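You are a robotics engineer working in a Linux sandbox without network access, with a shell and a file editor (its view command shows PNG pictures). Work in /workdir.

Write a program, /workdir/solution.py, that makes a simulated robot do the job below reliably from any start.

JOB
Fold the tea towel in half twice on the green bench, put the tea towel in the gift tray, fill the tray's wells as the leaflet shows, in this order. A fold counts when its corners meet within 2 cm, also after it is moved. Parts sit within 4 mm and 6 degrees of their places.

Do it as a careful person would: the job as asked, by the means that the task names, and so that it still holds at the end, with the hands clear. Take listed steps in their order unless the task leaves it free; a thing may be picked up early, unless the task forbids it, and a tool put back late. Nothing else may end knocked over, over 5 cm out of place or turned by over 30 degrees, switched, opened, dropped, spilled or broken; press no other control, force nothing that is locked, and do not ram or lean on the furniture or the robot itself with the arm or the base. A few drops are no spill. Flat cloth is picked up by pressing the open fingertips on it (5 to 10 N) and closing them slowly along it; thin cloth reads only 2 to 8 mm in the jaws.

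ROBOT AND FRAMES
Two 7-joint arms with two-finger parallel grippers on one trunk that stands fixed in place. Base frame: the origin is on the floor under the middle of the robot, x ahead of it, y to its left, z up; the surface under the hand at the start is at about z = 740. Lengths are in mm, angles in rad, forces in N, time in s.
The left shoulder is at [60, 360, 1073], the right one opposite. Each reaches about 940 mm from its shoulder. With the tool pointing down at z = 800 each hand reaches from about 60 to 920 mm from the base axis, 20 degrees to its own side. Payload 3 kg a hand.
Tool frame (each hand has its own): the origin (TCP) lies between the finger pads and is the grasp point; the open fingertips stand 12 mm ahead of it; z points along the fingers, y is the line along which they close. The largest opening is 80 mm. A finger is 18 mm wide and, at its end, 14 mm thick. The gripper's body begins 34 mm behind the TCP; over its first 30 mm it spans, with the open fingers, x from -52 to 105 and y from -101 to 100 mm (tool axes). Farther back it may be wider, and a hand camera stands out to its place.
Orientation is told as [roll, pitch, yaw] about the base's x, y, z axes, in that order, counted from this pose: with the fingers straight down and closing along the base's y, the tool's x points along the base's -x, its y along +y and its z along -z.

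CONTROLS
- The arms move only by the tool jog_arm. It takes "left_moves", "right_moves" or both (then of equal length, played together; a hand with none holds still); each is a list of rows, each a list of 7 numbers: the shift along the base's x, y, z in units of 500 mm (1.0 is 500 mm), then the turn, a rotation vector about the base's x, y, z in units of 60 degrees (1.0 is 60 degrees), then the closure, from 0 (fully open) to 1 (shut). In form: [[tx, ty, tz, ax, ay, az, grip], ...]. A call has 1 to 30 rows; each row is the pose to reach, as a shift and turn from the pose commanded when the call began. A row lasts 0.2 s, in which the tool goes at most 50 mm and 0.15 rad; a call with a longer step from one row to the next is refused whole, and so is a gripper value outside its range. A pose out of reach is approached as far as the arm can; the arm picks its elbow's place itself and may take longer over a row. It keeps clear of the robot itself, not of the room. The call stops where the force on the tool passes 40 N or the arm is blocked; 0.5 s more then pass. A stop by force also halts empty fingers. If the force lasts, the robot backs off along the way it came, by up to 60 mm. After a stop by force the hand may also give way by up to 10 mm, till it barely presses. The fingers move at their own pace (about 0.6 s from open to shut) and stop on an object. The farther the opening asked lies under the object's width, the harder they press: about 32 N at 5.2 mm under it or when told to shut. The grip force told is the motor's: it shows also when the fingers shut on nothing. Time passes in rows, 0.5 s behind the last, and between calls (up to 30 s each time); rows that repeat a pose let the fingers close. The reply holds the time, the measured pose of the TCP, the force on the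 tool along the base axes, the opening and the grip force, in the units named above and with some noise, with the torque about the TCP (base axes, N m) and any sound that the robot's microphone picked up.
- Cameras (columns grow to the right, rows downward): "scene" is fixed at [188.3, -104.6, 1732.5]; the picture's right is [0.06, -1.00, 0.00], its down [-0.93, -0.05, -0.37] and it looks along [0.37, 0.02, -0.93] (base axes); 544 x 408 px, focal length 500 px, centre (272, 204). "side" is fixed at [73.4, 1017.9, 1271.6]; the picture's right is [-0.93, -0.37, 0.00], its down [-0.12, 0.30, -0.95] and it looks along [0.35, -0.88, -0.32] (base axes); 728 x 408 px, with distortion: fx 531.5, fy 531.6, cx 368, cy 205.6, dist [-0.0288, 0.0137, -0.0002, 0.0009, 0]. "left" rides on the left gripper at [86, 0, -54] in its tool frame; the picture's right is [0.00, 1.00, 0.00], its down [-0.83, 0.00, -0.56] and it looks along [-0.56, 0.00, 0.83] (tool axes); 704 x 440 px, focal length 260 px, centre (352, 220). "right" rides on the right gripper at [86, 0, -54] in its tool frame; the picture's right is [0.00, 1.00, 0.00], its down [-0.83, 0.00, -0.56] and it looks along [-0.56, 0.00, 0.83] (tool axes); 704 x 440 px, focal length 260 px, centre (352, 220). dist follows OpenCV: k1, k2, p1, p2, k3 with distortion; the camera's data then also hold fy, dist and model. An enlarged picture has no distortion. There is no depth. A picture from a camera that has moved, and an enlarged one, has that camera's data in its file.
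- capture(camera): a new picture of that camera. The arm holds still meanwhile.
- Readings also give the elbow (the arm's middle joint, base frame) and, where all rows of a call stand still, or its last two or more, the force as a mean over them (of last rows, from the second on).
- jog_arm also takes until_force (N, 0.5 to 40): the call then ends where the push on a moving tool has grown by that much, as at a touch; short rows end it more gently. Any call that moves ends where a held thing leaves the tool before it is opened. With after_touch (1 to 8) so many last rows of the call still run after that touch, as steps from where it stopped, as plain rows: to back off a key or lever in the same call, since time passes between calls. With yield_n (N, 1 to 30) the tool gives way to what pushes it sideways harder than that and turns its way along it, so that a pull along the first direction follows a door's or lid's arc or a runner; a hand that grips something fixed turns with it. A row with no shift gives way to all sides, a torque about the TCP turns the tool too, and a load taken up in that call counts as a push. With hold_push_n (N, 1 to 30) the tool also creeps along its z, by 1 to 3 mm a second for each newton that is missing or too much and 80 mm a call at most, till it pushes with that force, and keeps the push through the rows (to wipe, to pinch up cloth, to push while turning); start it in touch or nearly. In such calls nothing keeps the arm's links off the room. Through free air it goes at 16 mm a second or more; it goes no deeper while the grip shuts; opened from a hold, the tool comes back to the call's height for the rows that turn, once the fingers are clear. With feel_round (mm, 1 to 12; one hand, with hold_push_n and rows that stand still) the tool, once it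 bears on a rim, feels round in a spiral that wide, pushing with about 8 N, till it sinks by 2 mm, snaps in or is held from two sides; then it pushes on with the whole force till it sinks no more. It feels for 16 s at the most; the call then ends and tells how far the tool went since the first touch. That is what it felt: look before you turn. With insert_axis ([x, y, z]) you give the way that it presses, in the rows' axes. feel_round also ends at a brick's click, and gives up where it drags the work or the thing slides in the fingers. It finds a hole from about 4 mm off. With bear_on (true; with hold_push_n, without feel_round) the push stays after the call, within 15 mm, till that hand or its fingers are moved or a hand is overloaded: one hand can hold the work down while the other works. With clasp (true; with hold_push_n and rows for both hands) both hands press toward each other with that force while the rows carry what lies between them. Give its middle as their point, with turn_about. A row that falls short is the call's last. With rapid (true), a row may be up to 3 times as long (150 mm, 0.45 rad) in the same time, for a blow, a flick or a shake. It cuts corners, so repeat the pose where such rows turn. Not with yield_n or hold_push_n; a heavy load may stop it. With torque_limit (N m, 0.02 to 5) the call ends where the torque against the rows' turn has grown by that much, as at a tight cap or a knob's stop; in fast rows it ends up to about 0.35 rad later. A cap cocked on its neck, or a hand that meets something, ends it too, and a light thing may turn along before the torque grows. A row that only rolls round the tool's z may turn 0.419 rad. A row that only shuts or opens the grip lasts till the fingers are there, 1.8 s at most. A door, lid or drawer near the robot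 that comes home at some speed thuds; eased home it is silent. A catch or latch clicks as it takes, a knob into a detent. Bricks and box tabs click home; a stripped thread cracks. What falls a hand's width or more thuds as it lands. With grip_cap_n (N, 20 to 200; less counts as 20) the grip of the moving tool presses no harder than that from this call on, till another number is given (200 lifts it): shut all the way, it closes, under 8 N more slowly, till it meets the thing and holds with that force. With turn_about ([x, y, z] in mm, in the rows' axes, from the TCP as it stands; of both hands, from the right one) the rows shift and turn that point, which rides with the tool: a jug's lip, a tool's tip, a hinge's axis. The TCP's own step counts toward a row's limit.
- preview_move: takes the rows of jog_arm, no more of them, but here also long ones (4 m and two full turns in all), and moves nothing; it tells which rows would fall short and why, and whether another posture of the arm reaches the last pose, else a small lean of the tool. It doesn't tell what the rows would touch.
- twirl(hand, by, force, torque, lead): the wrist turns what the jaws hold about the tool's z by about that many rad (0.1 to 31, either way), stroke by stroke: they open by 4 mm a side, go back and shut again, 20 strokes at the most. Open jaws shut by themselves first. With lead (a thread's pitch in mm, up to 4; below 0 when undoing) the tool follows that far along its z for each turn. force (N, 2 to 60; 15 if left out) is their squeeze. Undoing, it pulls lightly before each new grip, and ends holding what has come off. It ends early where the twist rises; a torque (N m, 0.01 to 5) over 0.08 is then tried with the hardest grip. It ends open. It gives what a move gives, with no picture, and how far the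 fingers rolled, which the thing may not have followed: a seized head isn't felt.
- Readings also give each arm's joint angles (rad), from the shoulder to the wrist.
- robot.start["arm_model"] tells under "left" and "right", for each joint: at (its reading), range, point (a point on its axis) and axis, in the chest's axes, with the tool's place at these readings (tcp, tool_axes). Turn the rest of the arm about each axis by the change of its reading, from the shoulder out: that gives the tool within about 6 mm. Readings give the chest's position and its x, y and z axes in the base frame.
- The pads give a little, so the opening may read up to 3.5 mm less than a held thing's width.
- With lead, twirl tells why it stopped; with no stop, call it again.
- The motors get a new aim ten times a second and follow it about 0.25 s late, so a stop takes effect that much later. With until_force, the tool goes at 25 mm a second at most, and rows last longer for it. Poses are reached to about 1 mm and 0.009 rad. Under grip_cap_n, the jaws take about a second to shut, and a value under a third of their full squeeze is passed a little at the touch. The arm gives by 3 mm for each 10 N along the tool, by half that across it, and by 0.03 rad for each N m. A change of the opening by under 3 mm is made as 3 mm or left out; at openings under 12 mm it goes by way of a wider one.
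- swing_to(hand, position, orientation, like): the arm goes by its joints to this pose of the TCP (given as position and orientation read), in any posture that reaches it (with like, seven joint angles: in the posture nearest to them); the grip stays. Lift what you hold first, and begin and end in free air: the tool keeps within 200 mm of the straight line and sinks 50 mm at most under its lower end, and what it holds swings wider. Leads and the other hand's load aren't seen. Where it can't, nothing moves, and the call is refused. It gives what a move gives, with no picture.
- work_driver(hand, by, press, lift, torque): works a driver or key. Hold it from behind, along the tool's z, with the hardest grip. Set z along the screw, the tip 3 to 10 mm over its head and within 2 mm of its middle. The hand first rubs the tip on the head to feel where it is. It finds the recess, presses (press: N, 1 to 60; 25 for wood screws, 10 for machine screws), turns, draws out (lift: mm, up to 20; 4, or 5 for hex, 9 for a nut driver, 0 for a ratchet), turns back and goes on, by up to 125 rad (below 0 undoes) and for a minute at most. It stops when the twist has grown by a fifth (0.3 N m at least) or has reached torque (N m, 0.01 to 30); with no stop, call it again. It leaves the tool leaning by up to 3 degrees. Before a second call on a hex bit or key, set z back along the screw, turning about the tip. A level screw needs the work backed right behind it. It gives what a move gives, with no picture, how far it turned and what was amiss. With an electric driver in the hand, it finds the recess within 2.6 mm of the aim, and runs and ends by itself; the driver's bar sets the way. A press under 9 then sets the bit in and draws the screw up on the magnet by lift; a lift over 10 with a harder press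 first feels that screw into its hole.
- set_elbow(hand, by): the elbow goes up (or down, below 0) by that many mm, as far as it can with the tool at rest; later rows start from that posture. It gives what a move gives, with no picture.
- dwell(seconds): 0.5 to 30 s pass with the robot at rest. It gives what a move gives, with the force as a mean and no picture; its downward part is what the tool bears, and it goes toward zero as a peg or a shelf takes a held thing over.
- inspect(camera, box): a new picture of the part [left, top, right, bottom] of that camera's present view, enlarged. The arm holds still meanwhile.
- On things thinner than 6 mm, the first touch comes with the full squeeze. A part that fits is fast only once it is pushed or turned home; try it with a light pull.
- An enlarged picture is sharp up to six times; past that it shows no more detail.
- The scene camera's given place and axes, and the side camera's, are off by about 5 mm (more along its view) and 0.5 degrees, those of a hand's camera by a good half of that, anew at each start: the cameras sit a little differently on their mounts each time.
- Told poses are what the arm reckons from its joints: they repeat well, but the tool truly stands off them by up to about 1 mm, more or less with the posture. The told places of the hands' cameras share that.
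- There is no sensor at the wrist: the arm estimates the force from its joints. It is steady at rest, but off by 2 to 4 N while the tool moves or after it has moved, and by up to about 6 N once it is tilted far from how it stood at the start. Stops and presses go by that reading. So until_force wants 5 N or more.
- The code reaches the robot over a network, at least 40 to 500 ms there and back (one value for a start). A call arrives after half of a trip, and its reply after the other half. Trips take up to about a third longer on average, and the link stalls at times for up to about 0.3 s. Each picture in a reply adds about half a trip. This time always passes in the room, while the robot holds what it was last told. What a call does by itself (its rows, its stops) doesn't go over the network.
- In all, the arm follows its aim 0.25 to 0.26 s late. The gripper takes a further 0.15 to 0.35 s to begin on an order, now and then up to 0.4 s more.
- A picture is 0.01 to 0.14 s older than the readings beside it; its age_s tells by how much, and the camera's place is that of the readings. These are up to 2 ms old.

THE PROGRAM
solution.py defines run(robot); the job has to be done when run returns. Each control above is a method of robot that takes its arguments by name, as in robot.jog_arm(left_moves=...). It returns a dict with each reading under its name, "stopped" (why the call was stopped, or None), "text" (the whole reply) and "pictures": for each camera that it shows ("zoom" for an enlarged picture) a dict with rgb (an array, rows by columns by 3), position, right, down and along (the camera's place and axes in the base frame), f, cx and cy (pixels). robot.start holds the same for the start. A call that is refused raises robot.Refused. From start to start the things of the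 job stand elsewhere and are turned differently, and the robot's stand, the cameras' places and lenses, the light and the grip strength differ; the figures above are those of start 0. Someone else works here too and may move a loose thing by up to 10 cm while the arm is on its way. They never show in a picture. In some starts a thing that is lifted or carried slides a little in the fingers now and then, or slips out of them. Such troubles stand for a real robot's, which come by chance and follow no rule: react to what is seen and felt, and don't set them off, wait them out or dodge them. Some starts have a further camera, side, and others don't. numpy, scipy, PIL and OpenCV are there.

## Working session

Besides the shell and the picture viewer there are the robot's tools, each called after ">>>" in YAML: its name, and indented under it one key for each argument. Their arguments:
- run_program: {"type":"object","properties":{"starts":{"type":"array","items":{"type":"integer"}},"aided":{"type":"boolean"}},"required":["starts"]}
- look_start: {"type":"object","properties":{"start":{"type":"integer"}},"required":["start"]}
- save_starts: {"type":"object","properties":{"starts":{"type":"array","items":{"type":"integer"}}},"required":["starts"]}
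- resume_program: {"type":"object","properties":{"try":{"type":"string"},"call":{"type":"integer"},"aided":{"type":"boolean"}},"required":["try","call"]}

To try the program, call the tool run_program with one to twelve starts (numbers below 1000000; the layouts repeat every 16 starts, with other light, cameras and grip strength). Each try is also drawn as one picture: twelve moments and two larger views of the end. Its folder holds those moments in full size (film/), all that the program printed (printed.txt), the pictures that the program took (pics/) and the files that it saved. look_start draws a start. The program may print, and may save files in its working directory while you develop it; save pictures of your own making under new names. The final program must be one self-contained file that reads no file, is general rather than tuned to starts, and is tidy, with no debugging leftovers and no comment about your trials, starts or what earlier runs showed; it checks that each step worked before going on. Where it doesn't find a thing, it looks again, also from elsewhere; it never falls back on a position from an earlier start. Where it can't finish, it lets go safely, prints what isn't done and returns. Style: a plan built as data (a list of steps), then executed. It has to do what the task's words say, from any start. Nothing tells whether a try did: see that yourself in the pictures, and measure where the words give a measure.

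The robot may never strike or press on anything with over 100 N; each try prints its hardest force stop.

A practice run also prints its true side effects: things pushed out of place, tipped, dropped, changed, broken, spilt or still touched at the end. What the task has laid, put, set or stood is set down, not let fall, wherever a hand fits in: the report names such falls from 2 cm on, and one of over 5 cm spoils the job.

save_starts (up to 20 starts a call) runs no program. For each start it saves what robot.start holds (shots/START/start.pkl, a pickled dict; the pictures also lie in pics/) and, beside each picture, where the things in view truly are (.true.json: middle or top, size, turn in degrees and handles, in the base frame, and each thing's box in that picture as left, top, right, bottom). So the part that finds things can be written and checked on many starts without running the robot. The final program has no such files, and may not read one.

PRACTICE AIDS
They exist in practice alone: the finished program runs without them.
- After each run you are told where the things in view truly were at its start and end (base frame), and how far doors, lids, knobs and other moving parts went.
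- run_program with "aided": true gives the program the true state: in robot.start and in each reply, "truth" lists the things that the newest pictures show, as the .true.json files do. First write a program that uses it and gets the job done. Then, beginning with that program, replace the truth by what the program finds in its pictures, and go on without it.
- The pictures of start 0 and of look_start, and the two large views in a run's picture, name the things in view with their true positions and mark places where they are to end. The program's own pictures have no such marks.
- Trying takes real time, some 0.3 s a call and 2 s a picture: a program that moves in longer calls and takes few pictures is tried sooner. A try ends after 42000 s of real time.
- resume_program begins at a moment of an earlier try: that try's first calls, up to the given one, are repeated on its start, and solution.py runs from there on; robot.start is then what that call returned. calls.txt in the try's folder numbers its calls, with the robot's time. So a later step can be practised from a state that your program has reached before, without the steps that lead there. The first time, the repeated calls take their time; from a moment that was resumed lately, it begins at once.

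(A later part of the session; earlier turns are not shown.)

```bash
cd /workdir && cat src/b_see.py src/d_cloth.py
```

```text
# ---------------------------------------------------------------- pictures

class Picture:
    """A hand camera's picture, with colours measured against the bench's green."""

    def __init__(self, data, opening=80.0, cast=None, mount=np.zeros(6)):
        self.told = np.array([data[key] for key in ('position', 'right', 'down', 'along')], float)
        self.remount(mount)
        self.f, self.centre = float(data['f']), vec(data['cx'], data['cy'])
        self.rgb = np.asarray(data['rgb'])[..., :3]
        red, green, blue = np.log(cv2.GaussianBlur(self.rgb.astype(np.float32), (0, 0), 0.7) + 5).T
        self.colours = np.stack([(red + green + blue) / 3, green - (red + blue) / 2, blue - red]).T.copy()
        bench = (np.abs(self.colours[..., 1] - 0.21) < 0.08) & (np.abs(self.colours[..., 2] + 0.05) < 0.25)
        if cast is None or bench.mean() > 0.15:
            cast = np.median(self.colours[bench], axis=0) - vec(0, 0.21, 0) if bench.any() else vec(4.6, 0, 0)
        self.cast = cast
        self.colours -= cast.astype(np.float32)
        rows, columns = np.indices(self.rgb.shape[:2])
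        side, low = np.abs(columns - self.centre[0]) / self.f, (rows - self.centre[1]) / self.f
        fingers = (low > 0.27) & (side > opening / 200 - 0.04) & (side < opening / 200 + 0.8 * low)
        self.clear = (~fingers & (low < 0.78)).astype(np.float32)

    def remount(self, mount):
        """Corrects the camera's told place by a shift and a turn in its own axes."""
        self.position = self.told[0] + mount[:3] @ self.told[1:]
        self.axes = Rotation.from_rotvec(mount[3:]).as_matrix() @ self.told[1:]

    def pixels(self, points):
        seen = (np.asarray(points, float) - self.position) @ self.axes.T
        return self.centre + self.f * seen[..., :2] / np.maximum(seen[..., 2:], 1e-3)

    def on_level(self, pixels, z):
        rays = (np.asarray(pixels, float) - self.centre) / self.f @ self.axes[:2] + self.axes[2]
        return (self.position + rays * (z - self.position[2]) / rays[..., 2:])[..., :2]

    def sample(self, xy, z):
        """Lightness, greenness, blueness and visibility at a 2-d array of places."""
        points = np.concatenate([xy, np.broadcast_to(z, xy.shape[:-1])[..., None]], axis=-1)
        at = np.clip(self.pixels(points) - 0.5, -9999, 9999).astype(np.float32)
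        colours = cv2.remap(self.colours, at, None, cv2.INTER_LINEAR)
        return (*colours.transpose(2, 0, 1), cv2.remap(self.clear, at, None, cv2.INTER_LINEAR) > 0.99)


class TopView:
    """A picture redrawn as seen from straight above, on one level."""

    def __init__(self, picture, low, high, z=BENCH + 2, step=2.0):
        self.low, self.step = np.asarray(low, float), step
        self.xy = np.stack(np.meshgrid(np.arange(low[0], high[0], step),
                                       np.arange(low[1], high[1], step), indexing='ij'), axis=-1)
        self.light, self.green, self.blue, self.seen = picture.sample(self.xy, z)

    def disc(self, radius):
        size = 2 * max(1, round(radius / self.step)) + 1
        return cv2.getStructuringElement(cv2.MORPH_ELLIPSE, (size, size))

    def grow(self, mask, by):
        change = cv2.dilate if by > 0 else cv2.erode
        return change(mask.astype(np.uint8), self.disc(abs(by))) > 0

    def at(self, layer, xy):
        index = np.round((np.asarray(xy) - self.low) / self.step).astype(int)
        index = np.clip(index, 0, np.array(layer.shape) - 1)
        return layer[index[..., 0], index[..., 1]]

    def bench(self):
        return self.seen & (np.abs(self.green - 0.21) < 0.09) & (np.abs(self.blue) < 0.2)

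    def circles(self, radius):
        """How much of a circle's edge shows around each place: 1 for all the way round."""
        edges = sum((ndimage.sobel(layer, 0) + 1j * ndimage.sobel(layer, 1)) ** 2
                    for layer in (self.light, 2 * self.green, self.blue)) / (8 * self.step) ** 2
        edges *= self.seen / (np.abs(edges) + 0.02 ** 2)
        steps = np.arange(-round(radius / self.step) - 3, round(radius / self.step) + 4) * self.step
        offsets = steps[:, None] + 1j * steps
        ring = np.exp(-((np.abs(offsets) - radius) / self.step) ** 2)
        return signal.fftconvolve(edges, ring / ring.sum() * np.exp(-2j * np.angle(offsets)), 'same').real

    def share(self, mask, radius):
        """The part of a disc around each place that the mask covers."""
        disc = self.disc(radius).astype(np.float32)
        return cv2.filter2D(mask.astype(np.float32), -1, disc / disc.sum())

    def towel(self):
        """The largest patch that is not green and is crossed by blue stripes."""
        plain = self.seen & (self.green < 0.105) & (self.blue > -0.4)
        white = ndimage.minimum_filter(np.where(plain, self.blue, 9), round(30 / self.step))
        stripes = plain & (self.blue > 0.06) & (self.blue > white + 0.14) & (white < 0.08)
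        stripes = self.grow(self.grow(stripes, -1), 1)
        woven = self.grow(self.grow(stripes, 32), -8)
        patches, count = ndimage.label(self.grow(self.grow(plain & woven, -2), 2))
        if not count:
            return patches > 0
        best = np.argmax(ndimage.sum(stripes, patches, range(1, count + 1))) + 1
        return ndimage.binary_fill_holes(self.grow(self.grow(patches == best, 4), -4))


def find_bench(pictures):
    """The x of the bench's near edge and the y of its left and right edges."""
    views = [TopView(p, (100, -1000), (1000, 1000), BENCH, 4.0) for p in pictures]
    patches, count = ndimage.label(views[0].grow(np.any([v.bench() for v in views], axis=0), -4))
    if not count:
        raise Trouble('the green bench is not in view')
    top = patches == np.argmax(np.bincount(patches.ravel())[1:]) + 1
    x, y = views[0].xy[:, 0, 0], views[0].xy[0, :, 1]
    near = np.median(x[top.argmax(axis=0)][top.any(axis=0)]) + 8
    front = top[(x > near + 20) & (x < near + 250)]
    return near, np.median(y[::-1][front[:, ::-1].argmax(axis=1)]) - 4, np.median(y[front.argmax(axis=1)]) + 2


def find_mount(sightings, z):
    """The camera's correction that makes all sightings (picture, pixel) of each mark agree."""
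    def misfit(mount):
        gaps = [mount / np.repeat([8.0, 0.015], 3)]
        for mark in sightings:
            for picture, _ in mark:
                picture.remount(mount)
            places = np.array([picture.on_level(pixel, z) for picture, pixel in mark])
            gaps.append((places - places.mean(axis=0)).ravel())
        return np.concatenate(gaps)

    return optimize.least_squares(misfit, np.zeros(6), x_scale=np.repeat([1, 0.002], 3), loss='soft_l1').x


# ---------------------------------------------------------------- the towel's outline

LONG, SHORT = 450.0, 320.0      # the towel's sides
CHECK = 39.0                    # from stripe to stripe


class Outline:
    """The towel's silhouette on the bench."""

    def __init__(self, view):
        self.view, self.mask = view, view.towel()
        self.points = view.xy[self.mask]
        if len(self.points) * view.step ** 2 < 1200:
            raise Trouble('the towel is not in view')
        self.area = len(self.points) * view.step ** 2
        self.depth = ndimage.distance_transform_edt(self.mask) * view.step
        self.middle = self.points.mean(axis=0)

    def thickest(self):
        score = self.depth[self.mask] - 0.3 * np.linalg.norm(self.points - self.middle, axis=1)
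        return self.points[np.argmax(score)]

    def tip(self, outwards, around=None, within=90.0):
        """The sharp point that reaches farthest outwards, and the way into the cloth from it."""
        angle = 2 * math.pi * self.view.share(self.mask, 40)
        rim = self.mask & (self.depth < 1.5 * self.view.step)
        if around is not None:
            rim &= np.linalg.norm(self.view.xy - around, axis=-1) < within
        if rim.sum() < 10:
            raise Trouble('no corner of the towel is where it should lie')
        score = self.view.xy[rim] @ outwards - 70 * np.maximum(angle[rim], 1.2) - 25 * angle[rim]
        tip = self.view.xy[rim][np.argmax(score)]
        close = self.points[np.linalg.norm(self.points - tip, axis=1) < 70]
        return tip, unit(close.mean(axis=0) - tip)

    def fill(self, tip, radius=45.0):
        """The angle that the cloth takes up around a tip."""
        close = np.linalg.norm(self.points - tip, axis=1) < radius
        return 2 * close.sum() * self.view.step ** 2 / radius ** 2

    def room_for_fingers(self, wish, closing, opening):
        """The place nearest to the wished one that has both fingertips on the cloth."""
        ends = (opening / 2 + 5) * closing
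        margin = np.minimum(self.view.at(self.depth, self.points + ends),
                            self.view.at(self.depth, self.points - ends))
        cost = np.linalg.norm(self.points - wish, axis=1) + 6 * np.maximum(0, 11 - margin)
        return self.points[np.argmin(cost)]

    def cross_section(self, spot, direction):
        """The middle and half the width of the cloth along a line through spot."""
        steps = np.arange(70.0)
        runs = [np.argmin(np.append(self.view.at(self.mask, spot + side * steps[:, None] * direction), False))
                for side in (1, -1)]
        return spot + direction * np.clip((runs[0] - runs[1]) / 2, -15, 15), sum(runs) / 2

    def edges(self, spot, direction, band=30.0):
        """The two places where a band through spot leaves the cloth, the one ahead last."""
        steps = np.arange(-LONG, LONG, 0.5)
        lines = spot + np.linspace(-band / 2, band / 2, 15)[:, None, None] * across(direction)
        inside = self.view.at(self.mask, lines + steps[:, None] * direction)
        return (spot + steps[inside.argmax(axis=1)].mean() * direction,
                spot + steps[::-1][inside[:, ::-1].argmax(axis=1)].mean() * direction)

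    def weave(self, spot, radius=50.0):
        """The direction of the stripes around a spot, up to a quarter turn."""
        offsets = self.view.xy - spot
        weights = np.exp(-2 * (offsets ** 2).sum(axis=-1) / radius ** 2) * (self.depth > 4)
        close = weights > 0.02
        if close.sum() < 50:
            raise Trouble('the towel does not lie as expected')
        blue = weights[close] * (self.view.blue[close] - np.average(self.view.blue[close], weights=weights[close]))
        angles = np.arange(90) * math.pi / 90
        waves = np.exp(2j * math.pi / CHECK * offsets[close] @ [np.cos(angles), np.sin(angles)])
        return angles[np.argmax(np.abs(blue @ waves).reshape(2, 45).sum(axis=0))]

    def straight(self, a, b, slack=14.0):
        """Whether the outline runs straight from a to b."""
        line = a + (b - a) * np.linspace(0.1, 0.9, 20)[:, None]
        inwards = across(unit(b - a))
        inwards *= math.copysign(slack, inwards @ (self.middle - a))
        return self.view.at(self.mask, line + inwards).all() and not self.view.at(self.mask, line - inwards).any()

    def box(self):
        """Middle, long axis (pointing left), length and width of the box around it."""
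        middle, (a, b), degrees = cv2.minAreaRect(self.points.astype(np.float32))
        angle = math.radians(degrees) + (0 if a >= b else math.pi / 2)
        return vec(*middle), heading(nearest_turn(angle, math.pi / 2, math.pi)), max(a, b), min(a, b)
```

```bash
cd /workdir && cat src/e_cell.py src/f_job.py
```

```text
# ---------------------------------------------------------------- the job

OUTWARDS = {'left': vec(0, 1), 'right': vec(0, -1)}


class Cell:
    """The robot at its bench: what is known of the place, and how to look at it."""

    def __init__(self, robot):
        self.robot, self.arms = robot, Arms(robot)
        self.cast = {hand: None for hand in HANDS}
        self.mount = {hand: np.zeros(6) for hand in HANDS}
        self.near = self.left_edge = self.right_edge = None

    def picture(self, hand):
        data = self.robot.capture(camera=hand)['pictures'][hand]
        picture = Picture(data, self.arms.width(hand), self.cast[hand], self.mount[hand])
        self.cast[hand] = picture.cast
        return picture

    def rest_pose(self, hand):
        return pose((380, 660) if hand == 'left' else (420, -330), 1080)

    def viewpoint(self, hand, xy, height, yaw=0.0, ahead=0.3):
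        """A pose with the camera at this height over the bench and xy well in view."""
        at = np.asarray(xy) + (86 - ahead * height) * heading(yaw)
        return airborne(hand, at, BENCH + height - 54, yaw)

    def travel(self, opening=None, **targets):
        """Takes the hands up, over and down to their poses."""
        ways = {}
        for hand, target in targets.items():
            here = self.arms.aim[hand]
            z = max(min(here[2], 1000), min(target[2], 1000), BENCH + 100)
            ways[hand] = [at_height(here, max(z, here[2])), at_height(target, max(z, target[2])), target]
        self.arms.go(rest=1, opening=opening, **ways)

    def survey(self):
        self.arms.go(left=pose((370, 450), 1150, 0, (-0.12, 0)),
                     right=pose((370, -170), 1150, 0, (-0.12, 0)), opening=80, rest=1)
        pictures = [self.picture(hand) for hand in HANDS]
        self.near, self.left_edge, self.right_edge = find_bench(pictures)
        return pictures


# Where to pinch, the line along which the fingers close, their opening, the way in which
# the cloth leads from there to the other hand, and whether the fingertips stand on it.
Pinch = namedtuple('Pinch', 'spot closing opening lead on_cloth', defaults=[True])


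class Towel:
    """Spreading and folding; the towel is always laid by drawing it along as it comes down."""

    def __init__(self, cell):
        self.cell, self.arms = cell, cell.arms
        self.lay_ends = {-1: cell.near + 67, 1: cell.near + 365}
        reach = SHOULDER['right'][1] + math.sqrt(835 ** 2 - (self.lay_ends[1] - SHOULDER['right'][0]) ** 2)
        self.right_y = np.clip(reach - 50, cell.left_edge - 690, cell.left_edge - 530)
        self.middle = vec(cell.near + 220, self.right_y + LONG / 2)

    # -- looking

    def outline(self, hand, step=2.0):
        cell = self.cell
        return Outline(TopView(cell.picture(hand), (cell.near - 20, cell.right_edge),
                               (cell.near + 560, cell.left_edge + 20), step=step))

    def overview(self, xy=None, height=420.0):
        """The outline from above, by the right hand's camera unless that hand holds the towel."""
        cell = self.cell
        xy = self.middle if xy is None else xy
        if self.arms.opening['right'] == 0:
            cell.travel(left=cell.viewpoint('left', xy, height, ahead=0.45))
            return self.outline('left')
        cell.travel(left=cell.rest_pose('left'),
                    right=cell.viewpoint('right', (xy[0], min(xy[1], self.right_y + 130)), height, ahead=0.5))
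        return self.outline('right', 1.5)

    def close_look(self, places, yaws):
        cell = self.cell
        cell.travel(**{hand: cell.viewpoint(hand, xy, 200, yaws[hand]) for hand, xy in places.items()})
        return {hand: self.outline(hand, 1.5) for hand in places}

    # -- the hands on the cloth

    def stance(self, hand, pinch, turn=0.0):
        """The pose for a pinch, leaning only about the line along which the fingers close."""
        out = pinch.spot - SHOULDER[hand]
        side = across(pinch.closing) * math.copysign(1, across(pinch.closing) @ out)
        lean = min(0.55, max(0.0, norm(out) - REACH) / 170 / max(0.2, side @ unit(out)))
        easy = easy_yaw(hand, pinch.spot)
        if lean > 0.22:
            yaw = nearest_turn(angle_of(-side), easy)
        else:
            yaw = nearest_turn(angle_of(side), easy - turn / 2, math.pi)
        return pose(pinch.spot, TOUCH + 5, yaw, side * lean)

    def press(self, strokes, push=7.0, settle=5):
        """With the fingertips pressed down, takes each hand through its shifts and openings."""
        rows = {}
        for hand, stroke in strokes.items():
            start = self.arms.aim[hand]
            rows[hand] = [(start, self.arms.opening[hand])] * settle
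            rows[hand] += [(shifted(start, *shift), opening) for shift, opening in stroke]
        return self.arms.jog(rows, hold_push_n=push)

    def pinch(self, pinches, rise=0.0, slack=0.0):
        """Pinches the cloth up; tells for each hand the yaw that has it leading inwards."""
        stances, yaws = {}, {}
        for hand, pinch in pinches.items():
            turn = nearest_turn(angle_of(-OUTWARDS[hand]) - angle_of(pinch.lead), 0)
            stances[hand] = shifted(self.stance(hand, pinch, turn), dz=rise if pinch.on_cloth else 0)
            easy = easy_yaw(hand, self.middle + OUTWARDS[hand] * LONG / 2)
            yaws[hand] = np.clip(stances[hand][3] + turn, easy - WRIST_TRAVEL + 0.5, easy + WRIST_TRAVEL - 0.5)
            self.arms.opening[hand] = pinch.opening
        self.cell.travel(**stances)
        strokes = {hand: [(pinch.lead * slack * shift, pinch.opening * part)
                          for shift, part in [(0.33, 1), (0.67, 1), (1, 1), (1, 0.5), (1, 0)][0 if slack else 3:]]
                   for hand, pinch in pinches.items() if pinch.on_cloth}
        if strokes:
            self.press(strokes, settle=5 + round(rise / 3))
        for hand in pinches.keys() - strokes.keys():
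            self.arms.move(step=2, **{hand: shifted(stances[hand], dz=-3.7)})
            self.arms.set_jaws(0, hand)
        if not all(1.5 < self.arms.width(hand) < 20 for hand in pinches):
            raise Trouble('the towel is not between the fingers')
        return yaws

    def check_hold(self, *hands):
        for hand in hands:
            if self.arms.width(hand) < 0.6:
                raise Trouble(f'the towel has slipped out of the {hand} hand')

    def lift(self, starts):
        rises = {}
        for hand, start in starts.items():
            here = self.arms.aim[hand]
            rises[hand] = airborne(hand, here[:2], (here[2] + start[2]) / 2, here[3])
        self.arms.go(step=40, rest=2, within=25, **{hand: [rises[hand], starts[hand]] for hand in starts})
        self.check_hold(*starts)

    def path(self, hand, end, way, length, drag):
        """The poses that lay hanging cloth of this length behind the hand."""
        profile = [(length + drag, length + 20), (length, length - 30), (length / 2, length / 2 - 18),
                   (35, 24), (0, 9)]
        return [airborne(hand, end[:2] - way * back, TOUCH + high, end[3]) for back, high in profile]

    def lay(self, ends, way, length, drag=70.0):
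        """Lifts the towel clear and lays it, moving along way, until the hands are at ends."""
        paths = {hand: self.path(hand, end, way, length, drag) for hand, end in ends.items()}
        self.lift({hand: path[0] for hand, path in paths.items()})
        self.arms.go(step=30, **{hand: path[1:] for hand, path in paths.items()})
        self.check_hold(*ends)

    def stretch_and_lay(self, yaws, way, inset, longest):
        """Pulls the hanging towel taut between the hands and lays it across the bench."""
        arms = self.arms
        span = np.clip(norm(arms.aim['left'][:2] - arms.aim['right'][:2]) - 15, 300, longest - 15)
        ends = {'right': pose((self.lay_ends[way], self.right_y + inset), 0, yaws['right']),
                'left': pose((self.lay_ends[way], self.right_y + inset + span), 0, yaws['left'])}
        self.lift({hand: self.path(hand, end, vec(way, 0), SHORT - 20, 50)[0] for hand, end in ends.items()})
        arms.move(step=10, options={'until_force': 5.5}, left=shifted(arms.aim['left'], dy=longest - span))
        self.check_hold(*HANDS)
        taut = arms.aim['left'][1] - arms.aim['right'][1]
        ends['left'][1] = ends['right'][1] + 0.96 * taut
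        arms.go(step=30, **{hand: self.path(hand, end, vec(way, 0), SHORT - 20, 50) for hand, end in ends.items()})
        self.check_hold(*HANDS)
        return taut

    def let_go(self, *hands):
        """Opens just above the bench and rises."""
        arms = self.arms
        hands = [hand for hand in hands if arms.opening[hand] < 80]
        if hands:
            arms.move(**{hand: at_height(arms.aim[hand], max(arms.aim[hand][2], TOUCH + 7)) for hand in hands})
            arms.set_jaws(80, *hands)
            arms.move(**{hand: shifted(arms.aim[hand], dz=50) for hand in hands})

    def smooth_out(self, slide):
        """Both hands press down, open their pleats and stroke them out to the sides."""
        away = unit(self.arms.aim['left'][:2] - self.arms.aim['right'][:2])
        self.press({hand: [(side * away * s, 40.0) for s in np.linspace(0, slide, 7)]
                    for hand, side in zip(HANDS, (1, -1))}, push=5.0)
        self.arms.move(**{hand: shifted(self.arms.aim[hand], dz=50) for hand in HANDS})
        self.arms.opening.update(left=80.0, right=80.0)

    # -- spreading

    def take_tips(self, tips, rise=0.0):
        """Gathers each tip from both sides, after a close look at it."""
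        looks = {hand: nearest_turn(angle_of(inwards), easy_yaw(hand, tip), math.pi)
                 for hand, (tip, inwards) in tips.items()}
        outlines = self.close_look({hand: tip + 15 * inwards for hand, (tip, inwards) in tips.items()}, looks)
        pinches = {}
        for hand, (tip, inwards) in tips.items():
            tip, inwards = outlines[hand].tip(-inwards, tip, 45)
            spot, half = outlines[hand].cross_section(tip + 40 * inwards, across(inwards))
            if half >= 28:
                pinches[hand] = Pinch(spot, across(inwards), np.clip(2 * half - 22, 42, 80), inwards)
            else:
                pinches[hand] = Pinch(spot - 10 * inwards, across(inwards), 79.0, inwards, False)
        return self.pinch(pinches, rise)

    def take_hem(self, corners, gather=False, inset=42):
        """Pinches a straight edge near both of its ends."""
        along = unit(corners['left'][0] - corners['right'][0])
        normal = across(along) * math.copysign(1, across(along) @ corners['left'][1])
        looks = {hand: nearest_turn(angle_of(normal), easy_yaw(hand, tip), math.pi)
                 for hand, (tip, _) in corners.items()}
        outlines = self.close_look({hand: tip + 40 * inwards for hand, (tip, inwards) in corners.items()}, looks)
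        pinches = {}
        for hand, (tip, inwards) in corners.items():
            lead = along * (1 if hand == 'right' else -1)
            tip, inwards = outlines[hand].tip(-inwards, tip, 45)
            if gather:
                spot, half = outlines[hand].cross_section(tip + 36 * inwards, across(inwards))
                pinches[hand] = Pinch(spot, across(inwards), 44.0, lead)
            else:
                spot = outlines[hand].room_for_fingers(tip + inset * lead + 20 * normal, lead, 44)
                pinches[hand] = Pinch(spot, lead, 44.0, lead)
        return self.pinch(pinches, slack=0.0 if gather else 22.0)

    def draw_diagonal(self, tip, rise):
        """Hung from one tip, the towel ends in the opposite corner; it is stretched between the two."""
        yaws = self.take_tips({'left': tip}, rise)
        end = pose((self.middle[0], self.right_y + 490), 0, yaws['left'])
        self.lay({'left': end}, vec(0, 1), 490, 40)
        self.cell.travel(right=self.cell.viewpoint('right', end[:2] - vec(0, 420), 300, 0.8))
        yaws.update(self.take_tips({'right': self.outline('right').tip(vec(0, -1))}))
        return self.stretch_and_lay(yaws, -1, 0, 510)

    def upper_corner(self, outline):
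        """Of the corners that the diagonal lay shows, the one whose stripes run on over the middle."""
        corners = [outline.tip(unit(vec(1, 0) + 0.5 * OUTWARDS[hand])) for hand in HANDS]
        upper = outline.weave(vec(self.lay_ends[-1] + 95, (corners[0][0][1] + corners[1][0][1]) / 2))
        unlike = [abs(nearest_turn(outline.weave(tip + 55 * inwards) - upper, 0, math.pi / 2))
                  for tip, inwards in corners]
        return corners[int(np.argmin([max(u, 0.14) - 1e-4 * c[0][0] for u, c in zip(unlike, corners)]))]

    def turn_open(self, outline, corner):
        """Turns the upper corner over like a page and lays the towel from its long edge."""
        if corner[0][1] > self.right_y + 240:
            tips, yaws = {'left': corner}, {'right': self.arms.aim['right'][3]}
            far_end = self.arms.aim['right'][:2] - vec(0, 35)
        else:
            tips, yaws = {'right': corner, 'left': outline.tip(vec(0, 1))}, {}
            far_end = tips['left'][0]
            self.let_go('right')
        if norm(far_end - corner[0]) < 395:
            return None
        yaws.update(self.take_tips(tips))
        return self.stretch_and_lay(yaws, 1, 20, 420)

    # -- folding

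    def drape(self, ends, way, length, drag=60.0):
        """Lays the towel from a pleat and tips the pleat over as the fingers leave it."""
        arms = self.arms
        tipped = {hand: pose(end[:2], TOUCH + 17, end[3], -0.4 * way) for hand, end in ends.items()}
        paths = {hand: self.path(hand, end, way, length, drag)[:3] for hand, end in ends.items()}
        self.lift({hand: path[0] for hand, path in paths.items()})
        arms.go(step=30, **{hand: [*paths[hand][1:], shifted(tipped[hand], *(-50 * way), 20), tipped[hand]]
                            for hand in ends})
        self.check_hold(*ends)
        arms.set_jaws(40, *ends)
        arms.go(step=30, **{hand: [shifted(tipped[hand], *(40 * way), 5), pose(end[:2] + 50 * way, BENCH + 100, end[3])]
                            for hand, end in ends.items()})

    def fold_lengthwise(self, outline):
        """Lifted by the ends of its middle line, the towel hangs in halves."""
        middle, axis, length, _ = outline.box()
        spots = {}
        for hand, out in zip(HANDS, (axis, -axis)):
            centre = np.mean(outline.edges(middle + out * (length / 2 - 45), across(axis)), axis=0)
            spots[hand] = outline.edges(centre, out)[1] - 20 * out
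        line = spots['left'] - spots['right']
        yaws = self.pinch({hand: Pinch(spots[hand], across(unit(line)), 40.0, side * unit(line))
                           for hand, side in zip(HANDS, (-1, 1))})
        right = vec(self.cell.near + 130, self.right_y + 20)
        self.drape({'right': pose(right, 0, yaws['right']), 'left': pose(right + vec(0, norm(line)), 0, yaws['left'])},
                   vec(-1, 0), SHORT / 2)

    def fold_across(self, outline):
        middle, axis, _, _ = outline.box()
        spot = np.mean(outline.edges(middle, axis, 70), axis=0)
        spot = np.mean(outline.edges(spot, across(axis), 60), axis=0)
        self.pinch({'right': Pinch(spot, axis, 72.0, axis)})
        end = vec(self.cell.near + 90, self.cell.left_edge - 620)
        yaw = self.arms.aim['right'][3] + math.pi / 2 - angle_of(axis)
        yaw += math.copysign(math.pi / 2, easy_yaw('right', end) - yaw)
        self.drape({'right': pose(end, 0, yaw)}, vec(-1, 0), LONG / 2)
```

```bash
cd /workdir && cat src/c_parts.py src/h_pack.py
```

```text
# ---------------------------------------------------------------- the parts and the tray

# A part is known by its round top: that circle's radius, its height and its colour.
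Kind = namedtuple('Kind', 'name radius height girth colour')
Part = namedtuple('Part', 'kind xy foot')

FLASK = Kind('pocket flask', 16.4, 159.0, 24.5,
             lambda v: (np.abs(v.green - 0.02) < 0.09) & (np.abs(v.blue) < 0.15) & (v.light > -0.3))
TIN = Kind('tea tin', 21.4, 68.7, 21.5, lambda v: (v.blue < -0.7) & (v.green > 0.17))
CUP = Kind('copper cup', 24.6, 61.0, 25.5, lambda v: (v.green < 0.13) & (v.blue < 0.15))

# The leaflet: with the wells on the right they hold, from the far end, these parts.
LEAFLET = (FLASK, TIN, CUP, CUP)
WELL_RADII = (24.7, 21.1, 22.0, 22.0)
WELL_PITCH = 68.0
TRAY_FLOOR, WELL_RIM, TRAY_RIM = BENCH + 4, BENCH + 25, BENCH + 35


def find_circle(picture, near, z, radius, colour=None, within=12.0):
    """The middle of a level circle that lies close to a place, or None."""
    view = TopView(picture, near - radius - within - 8, near + radius + within + 8, z, 0.7)
    score = view.circles(radius) * (np.linalg.norm(view.xy - near, axis=-1) < within)
    peak = np.maximum(score - 0.8 * score.max(), 0)
    if score.max() < 0.42:
        return None
    middle = view.low + view.step * vec(*ndimage.center_of_mass(peak))
    if colour and colour(view)[np.linalg.norm(view.xy - middle, axis=-1) < radius - 4].mean() < 0.6:
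        return None
    return middle


def find_parts(pictures, low, high, tray):
    """The upright parts whose tops show at the same place in two pictures."""
    parts = []
    for kind in dict.fromkeys(LEAFLET):
        views = [TopView(picture, low, high, BENCH + 2 + kind.height) for picture in pictures]
        scores = [v.circles(kind.radius) * v.share(v.seen & kind.colour(v), kind.radius - 4) for v in views]
        agreed = np.sort([ndimage.maximum_filter(score, 3) for score in scores], axis=0)[-2]
        total = np.sum(scores, axis=0)
        for _ in range(LEAFLET.count(kind)):
            if agreed.max() > 0.36:
                best = np.unravel_index(np.argmax(total * (agreed > 0.9 * agreed.max())), total.shape)
                xy = views[0].xy[best]
                parts.append(Part(kind, xy, TRAY_FLOOR if tray.covers(xy) else BENCH))
                agreed[np.linalg.norm(views[0].xy - xy, axis=-1) < 45] = 0
    return parts


class Tray:
    """The gift tray, found by its teal strip of wells."""

    def __init__(self, pictures, low, high):
        views = [TopView(picture, low, high, WELL_RIM) for picture in pictures]
        view = views[0]
        teal = sum(v.seen & (np.abs(v.blue - 0.35) < 0.15) & (np.abs(v.green - 0.17) < 0.08) for v in views)
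        patches, count = ndimage.label(view.grow(teal >= 2, 6))
        strip = (teal >= 2) & (patches == 1 + np.argmax(np.bincount(patches.ravel(), minlength=2)[1:]))
        if not count or strip.sum() < 500:
            raise Trouble('the gift tray is not in view')
        middle, sides, degrees = cv2.minAreaRect(view.xy[strip].astype(np.float32))
        if not (255 < max(sides) < 290 and 55 < min(sides) < 95):
            raise Trouble('the gift tray is not wholly in view')
        self.strip = vec(*middle)
        self.along = heading(math.radians(degrees) + (0 if sides[0] > sides[1] else math.pi / 2))
        green = np.any([v.bench() for v in views], axis=0)
        beside = self.strip + np.linspace(-90, 90, 10)[:, None] * self.along
        if view.at(green, beside + 110 * across(self.along)).sum() > view.at(green, beside - 110 * across(self.along)).sum():
            self.along = -self.along
        self.wells = [self.strip + (1.5 - i) * WELL_PITCH * self.along for i in range(len(LEAFLET))]
        self.compartment = self.strip + 139 * across(self.along)

    def covers(self, xy, margin=0.0):
        offsets = xy - self.strip
        return ((np.abs(offsets @ self.along) < 140 + margin)
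                & (np.abs(offsets @ across(self.along) - 102) < 143 + margin))

    def holds(self, part, well, within=12.0):
        return part.kind is LEAFLET[well] and norm(part.xy - self.wells[well]) < within


class Relief:
    """How high the things on the bench stand, for keeping the hand off them."""

    def __init__(self, pictures, low, high, tray, parts):
        views = [TopView(picture, low, high, BENCH, 4.0) for picture in pictures]
        self.view = view = views[0]
        self.tray, self.parts = tray, parts
        known = tray.covers(view.xy, 12) | np.any([v.bench() for v in views], axis=0)
        for part in parts:
            known |= np.linalg.norm(view.xy - part.xy, axis=-1) < 60
        towel = view.grow(np.any([v.towel() for v in views], axis=0), 8) & ~known
        other = view.grow(view.grow(view.grow(~known & ~towel, -8), 40), -32)
        sloping = np.minimum(260, 10 + 2.2 * view.step * ndimage.distance_transform_edt(other))
        self.fixed = BENCH + np.maximum(other * sloping, 60 * towel)
        self.fixed[tray.covers(view.xy, 3)] = TRAY_RIM

    def without(self, taken):
        """The heights with one part taken away; they fall off steeply beside each thing."""
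        heights = self.fixed
        for part in self.parts:
            if part is not taken:
                gap = np.linalg.norm(self.view.xy - part.xy, axis=-1) - part.kind.girth - 3
                heights = np.maximum(heights, part.foot + part.kind.height - 8 * np.maximum(gap, 0))
        return heights


def grid(xs, ys, zs):
    return np.array(np.meshgrid(xs, ys, zs)).reshape(3, -1).T


class Packer:
    """Moves the parts with the right hand, low over the bench and clear of their neighbours."""

    HAND = 'right'
    BITE = 10.0         # how far under a part's top the TCP holds it
    PLAY = 22.0         # how much wider than the top the jaws come down
    BODY = np.vstack([grid(np.linspace(-52, 40, 11), np.linspace(-101, 101, 21), [-34, -70]),
                      grid(np.linspace(45, 105, 7), np.linspace(-30, 30, 7), [-34, -70]),
                      grid(np.linspace(-55, 55, 7), np.linspace(-55, 55, 7), [-110])])

    def __init__(self, cell):
        self.cell, self.arms = cell, cell.arms

    # -- looking

    def survey(self):
        """Looks down from one place after another until the tray and all parts are found."""
        cell = self.cell
        low, high = vec(cell.near + 4, cell.right_edge + 8), vec(cell.near + 700, cell.left_edge - 8)
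        self.arms.opening[self.HAND] = 80.0
        cell.travel(left=cell.rest_pose('left'))
        pictures, relief = [], None
        for ahead, aside in [(130, 170), (130, 390), (340, 610), (340, 390), (340, 170), (130, 610),
                             (130, 800), (300, 800), (240, 500), (240, 280), (240, 60), (420, 280)]:
            view = airborne(self.HAND, (cell.near + ahead, cell.right_edge + aside), 1100, math.pi)
            view[4] = max(view[4], 0.4)
            if within_reach(self.HAND, view):
                cell.travel(right=view)
                pictures.append(cell.picture(self.HAND))
            if len(pictures) >= 5:
                tray = Tray(pictures, low, high)
                relief = Relief(pictures, low, high, tray, find_parts(pictures, low, high, tray))
                if len(relief.parts) == len(LEAFLET):
                    break
        return relief

    def calibrate(self, tray):
        """Looks at the wells from four sides to learn how the camera sits on its mount."""
        cell = self.cell
        sightings = [[] for _ in tray.wells]
        for turn, height in (2.2, 380), (0.9, 260), (-0.9, 380), (-2.2, 260):
            yaw = easy_yaw(self.HAND, tray.strip) + turn
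            cell.travel(right=cell.viewpoint(self.HAND, tray.strip, height, yaw, 0.4))
            picture = cell.picture(self.HAND)
            for mark, well, radius in zip(sightings, tray.wells, WELL_RADII):
                seen = find_circle(picture, well, WELL_RIM, radius, within=15)
                if seen is not None:
                    mark.append((picture, picture.pixels([*seen, WELL_RIM])))
        if sum(map(len, sightings)) < 11:
            raise Trouble('the wells do not show from all sides')
        cell.mount[self.HAND] = find_mount([mark for mark in sightings if mark], WELL_RIM)

    def pinpoint(self, near, z, radius, yaw, floor, colour=None):
        """The middle of a circle, seen from close above it."""
        self.cell.travel(right=airborne(self.HAND, near, max(z + 90, floor), yaw))
        middle = find_circle(self.cell.picture(self.HAND), near, z, radius, colour)
        if middle is None:
            raise Trouble('something is no longer where it was seen')
        return middle

    # -- room for the hand

    def holding(self, kind, xy, foot, yaw, tilt):
        """The pose that holds a part standing on this level; it leans about the jaws' own line."""
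        return pose(xy, foot + kind.height - self.BITE, yaw, tilt * heading(yaw))

    def clearance(self, relief, heights, kind, p):
        inner = kind.radius + self.PLAY / 2
        fingers = np.vstack([grid([-9, 9], [inner, inner + 7, inner + 14], [12]), grid([-9, 9], [inner + 26], [-10])])
        points = p[:3] + np.vstack([self.BODY, fingers, fingers * [1, -1, 1]]) @ tool_axes(p).T
        return np.min(points[:, 2] - relief.view.at(heights, points[:, :2]))

    def best_hold(self, relief, heights, kind, xy, foot, tilt, wish):
        """The pose with the most room around it, turned as little as may be from a wished yaw."""
        options = []
        for yaw in easy_yaw(self.HAND, xy) + np.linspace(-2.4, 2.4, 33):
            p = self.holding(kind, xy, foot, yaw, tilt)
            if within_reach(self.HAND, p) and within_reach(self.HAND, shifted(p, dz=80)):
                options.append((min(self.clearance(relief, heights, kind, p), 16) - 0.6 * abs(yaw - wish), p))
        return max(options, key=lambda option: option[0], default=(-math.inf, None))

    def choose_holds(self, relief, part, xy, foot):
        """The poses for taking a part and for setting it down, or None where there is no room."""
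        heights, options = relief.without(part), []
        for tilt in 0, 0.2, -0.2, 0.3, 0.4, -0.4, 0.5, 0.6, -0.6, -0.75:
            room, place = self.best_hold(relief, heights, part.kind, xy, foot, tilt, 0.0)
            if place is not None:
                room_there, pick = self.best_hold(relief, heights, part.kind, part.xy, part.foot, tilt, place[3])
                options.append((min(room, room_there), min(room, room_there) - 3 * abs(tilt), pick, place))
        room, _, pick, place = max(options, key=lambda option: option[1], default=(0, 0, None, None))
        return (pick, place) if room > 3 else None

    def low_way(self, relief, part, pick, place):
        """From above one pose to above the other, round tall things and low over the rest."""
        heights, tilt = relief.without(part), pick[4:] @ heading(pick[3])
        rim = np.array([(part.kind.girth + 10) * heading(angle) for angle in np.arange(12) * math.pi / 6])
        options = []
        for lane in [], [place[1] + 150], [place[1] - 150]:
            corners = np.array([pick[:2], *[(x, y) for y in lane for x in (pick[0], place[0])], place[:2]])
            gone = np.cumsum([0, *np.linalg.norm(np.diff(corners, axis=0), axis=1) + 1])
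            way, lifts = [], []
            for s in np.linspace(0, 1, 4 + round(max(gone[-1] / 20, abs(place[3] - pick[3]) / 0.08))):
                xy = vec(*[np.interp(s * gone[-1], gone, values) for values in corners.T])
                way.append(self.holding(part.kind, xy, BENCH, np.interp(s, [0.15, 0.8], [pick[3], place[3]]), tilt))
                lifts.append(max(relief.view.at(heights, xy + rim).max() - BENCH + 16,
                                 10 - self.clearance(relief, heights, part.kind, way[-1])))
            way = [shifted(p, dz=lift) for p, lift in zip(way, ndimage.maximum_filter1d(lifts, 5))]
            options.append((max(lifts) + gone[-1] / 10 + 100 * sum(not within_reach(self.HAND, p) for p in way), way))
        return min(options, key=lambda option: option[0])[1]

    # -- the hand on the parts

    def check_hold(self, kind):
        if abs(self.arms.width(self.HAND) - 2 * kind.radius) > 6:
            raise Trouble(f'the {kind.name} is not between the fingers')

    def bring(self, relief, part, pick, place):
        """Takes a part and brings it to just above its place."""
        arms, kind = self.arms, part.kind
        floor = max(p.foot + p.kind.height for p in relief.parts if norm(p.xy - part.xy) < 170) + 25
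        arms.opening[self.HAND] = 2 * kind.radius + self.PLAY
        pick[:2] = self.pinpoint(part.xy, part.foot + kind.height, kind.radius, pick[3], floor, kind.colour)
        arms.go(right=[at_height(pick, arms.aim[self.HAND][2]), shifted(pick, dz=self.BITE + 22)])
        if arms.move(step=5, options={'until_force': 10}, right=pick):
            raise Trouble(f'the hand met something at the {kind.name}')
        arms.set_jaws(0, self.HAND)
        self.check_hold(kind)
        arms.go(step=30, right=self.low_way(relief, part, pick, place), rest=1)
        self.check_hold(kind)

    def lower(self, place):
        """Goes down until the part bears on something; tells how far above its place that is."""
        for force in 6, 10:
            self.arms.move(step=4, options={'until_force': force}, right=shifted(place, dz=-5))
            short = self.arms.measured(self.HAND)[2] - place[2]
            if short < 3:
                break
        return short

    def release(self, kind):
        arms = self.arms
        arms.set_jaws(2 * kind.radius + self.PLAY, self.HAND)
        arms.move(step=30, right=shifted(arms.aim[self.HAND], dz=70))

    def set_aside(self, relief, part):
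        """Stands a part on the free strip to the right of the tray."""
        cell = self.cell
        spots = grid(np.arange(cell.near + 70, cell.near + 450, 20), cell.right_edge + vec(80, 110), [0])[:, :2]
        room = ndimage.distance_transform_edt(relief.without(part) < BENCH + 5) * relief.view.step
        spots = [xy for xy in spots if 340 < norm(xy - SHOULDER[self.HAND]) < 700]
        for xy in sorted(spots, key=lambda xy: 0.02 * abs(xy[0] - cell.near - 330) - min(relief.view.at(room, xy), 105))[:6]:
            holds = self.choose_holds(relief, part, xy, BENCH)
            if holds:
                self.bring(relief, part, *holds)
                self.lower(holds[1])
                return self.release(part.kind)
        raise Trouble(f'there is no room to take the {part.kind.name}')

    def seat(self, relief, part, well, holds):
        """Brings a part to its well and feels it in."""
        arms, (pick, place) = self.arms, holds
        place[:2] = self.pinpoint(relief.tray.wells[well], WELL_RIM, WELL_RADII[well], place[3], 940)
        self.bring(relief, part, pick, place)
        short = self.lower(place)
        if short > 3:
            arms.jog({self.HAND: [(arms.aim[self.HAND], 0)] * 3}, hold_push_n=12, feel_round=4, insert_axis=[0, 0, -1])
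        self.release(part.kind)
```

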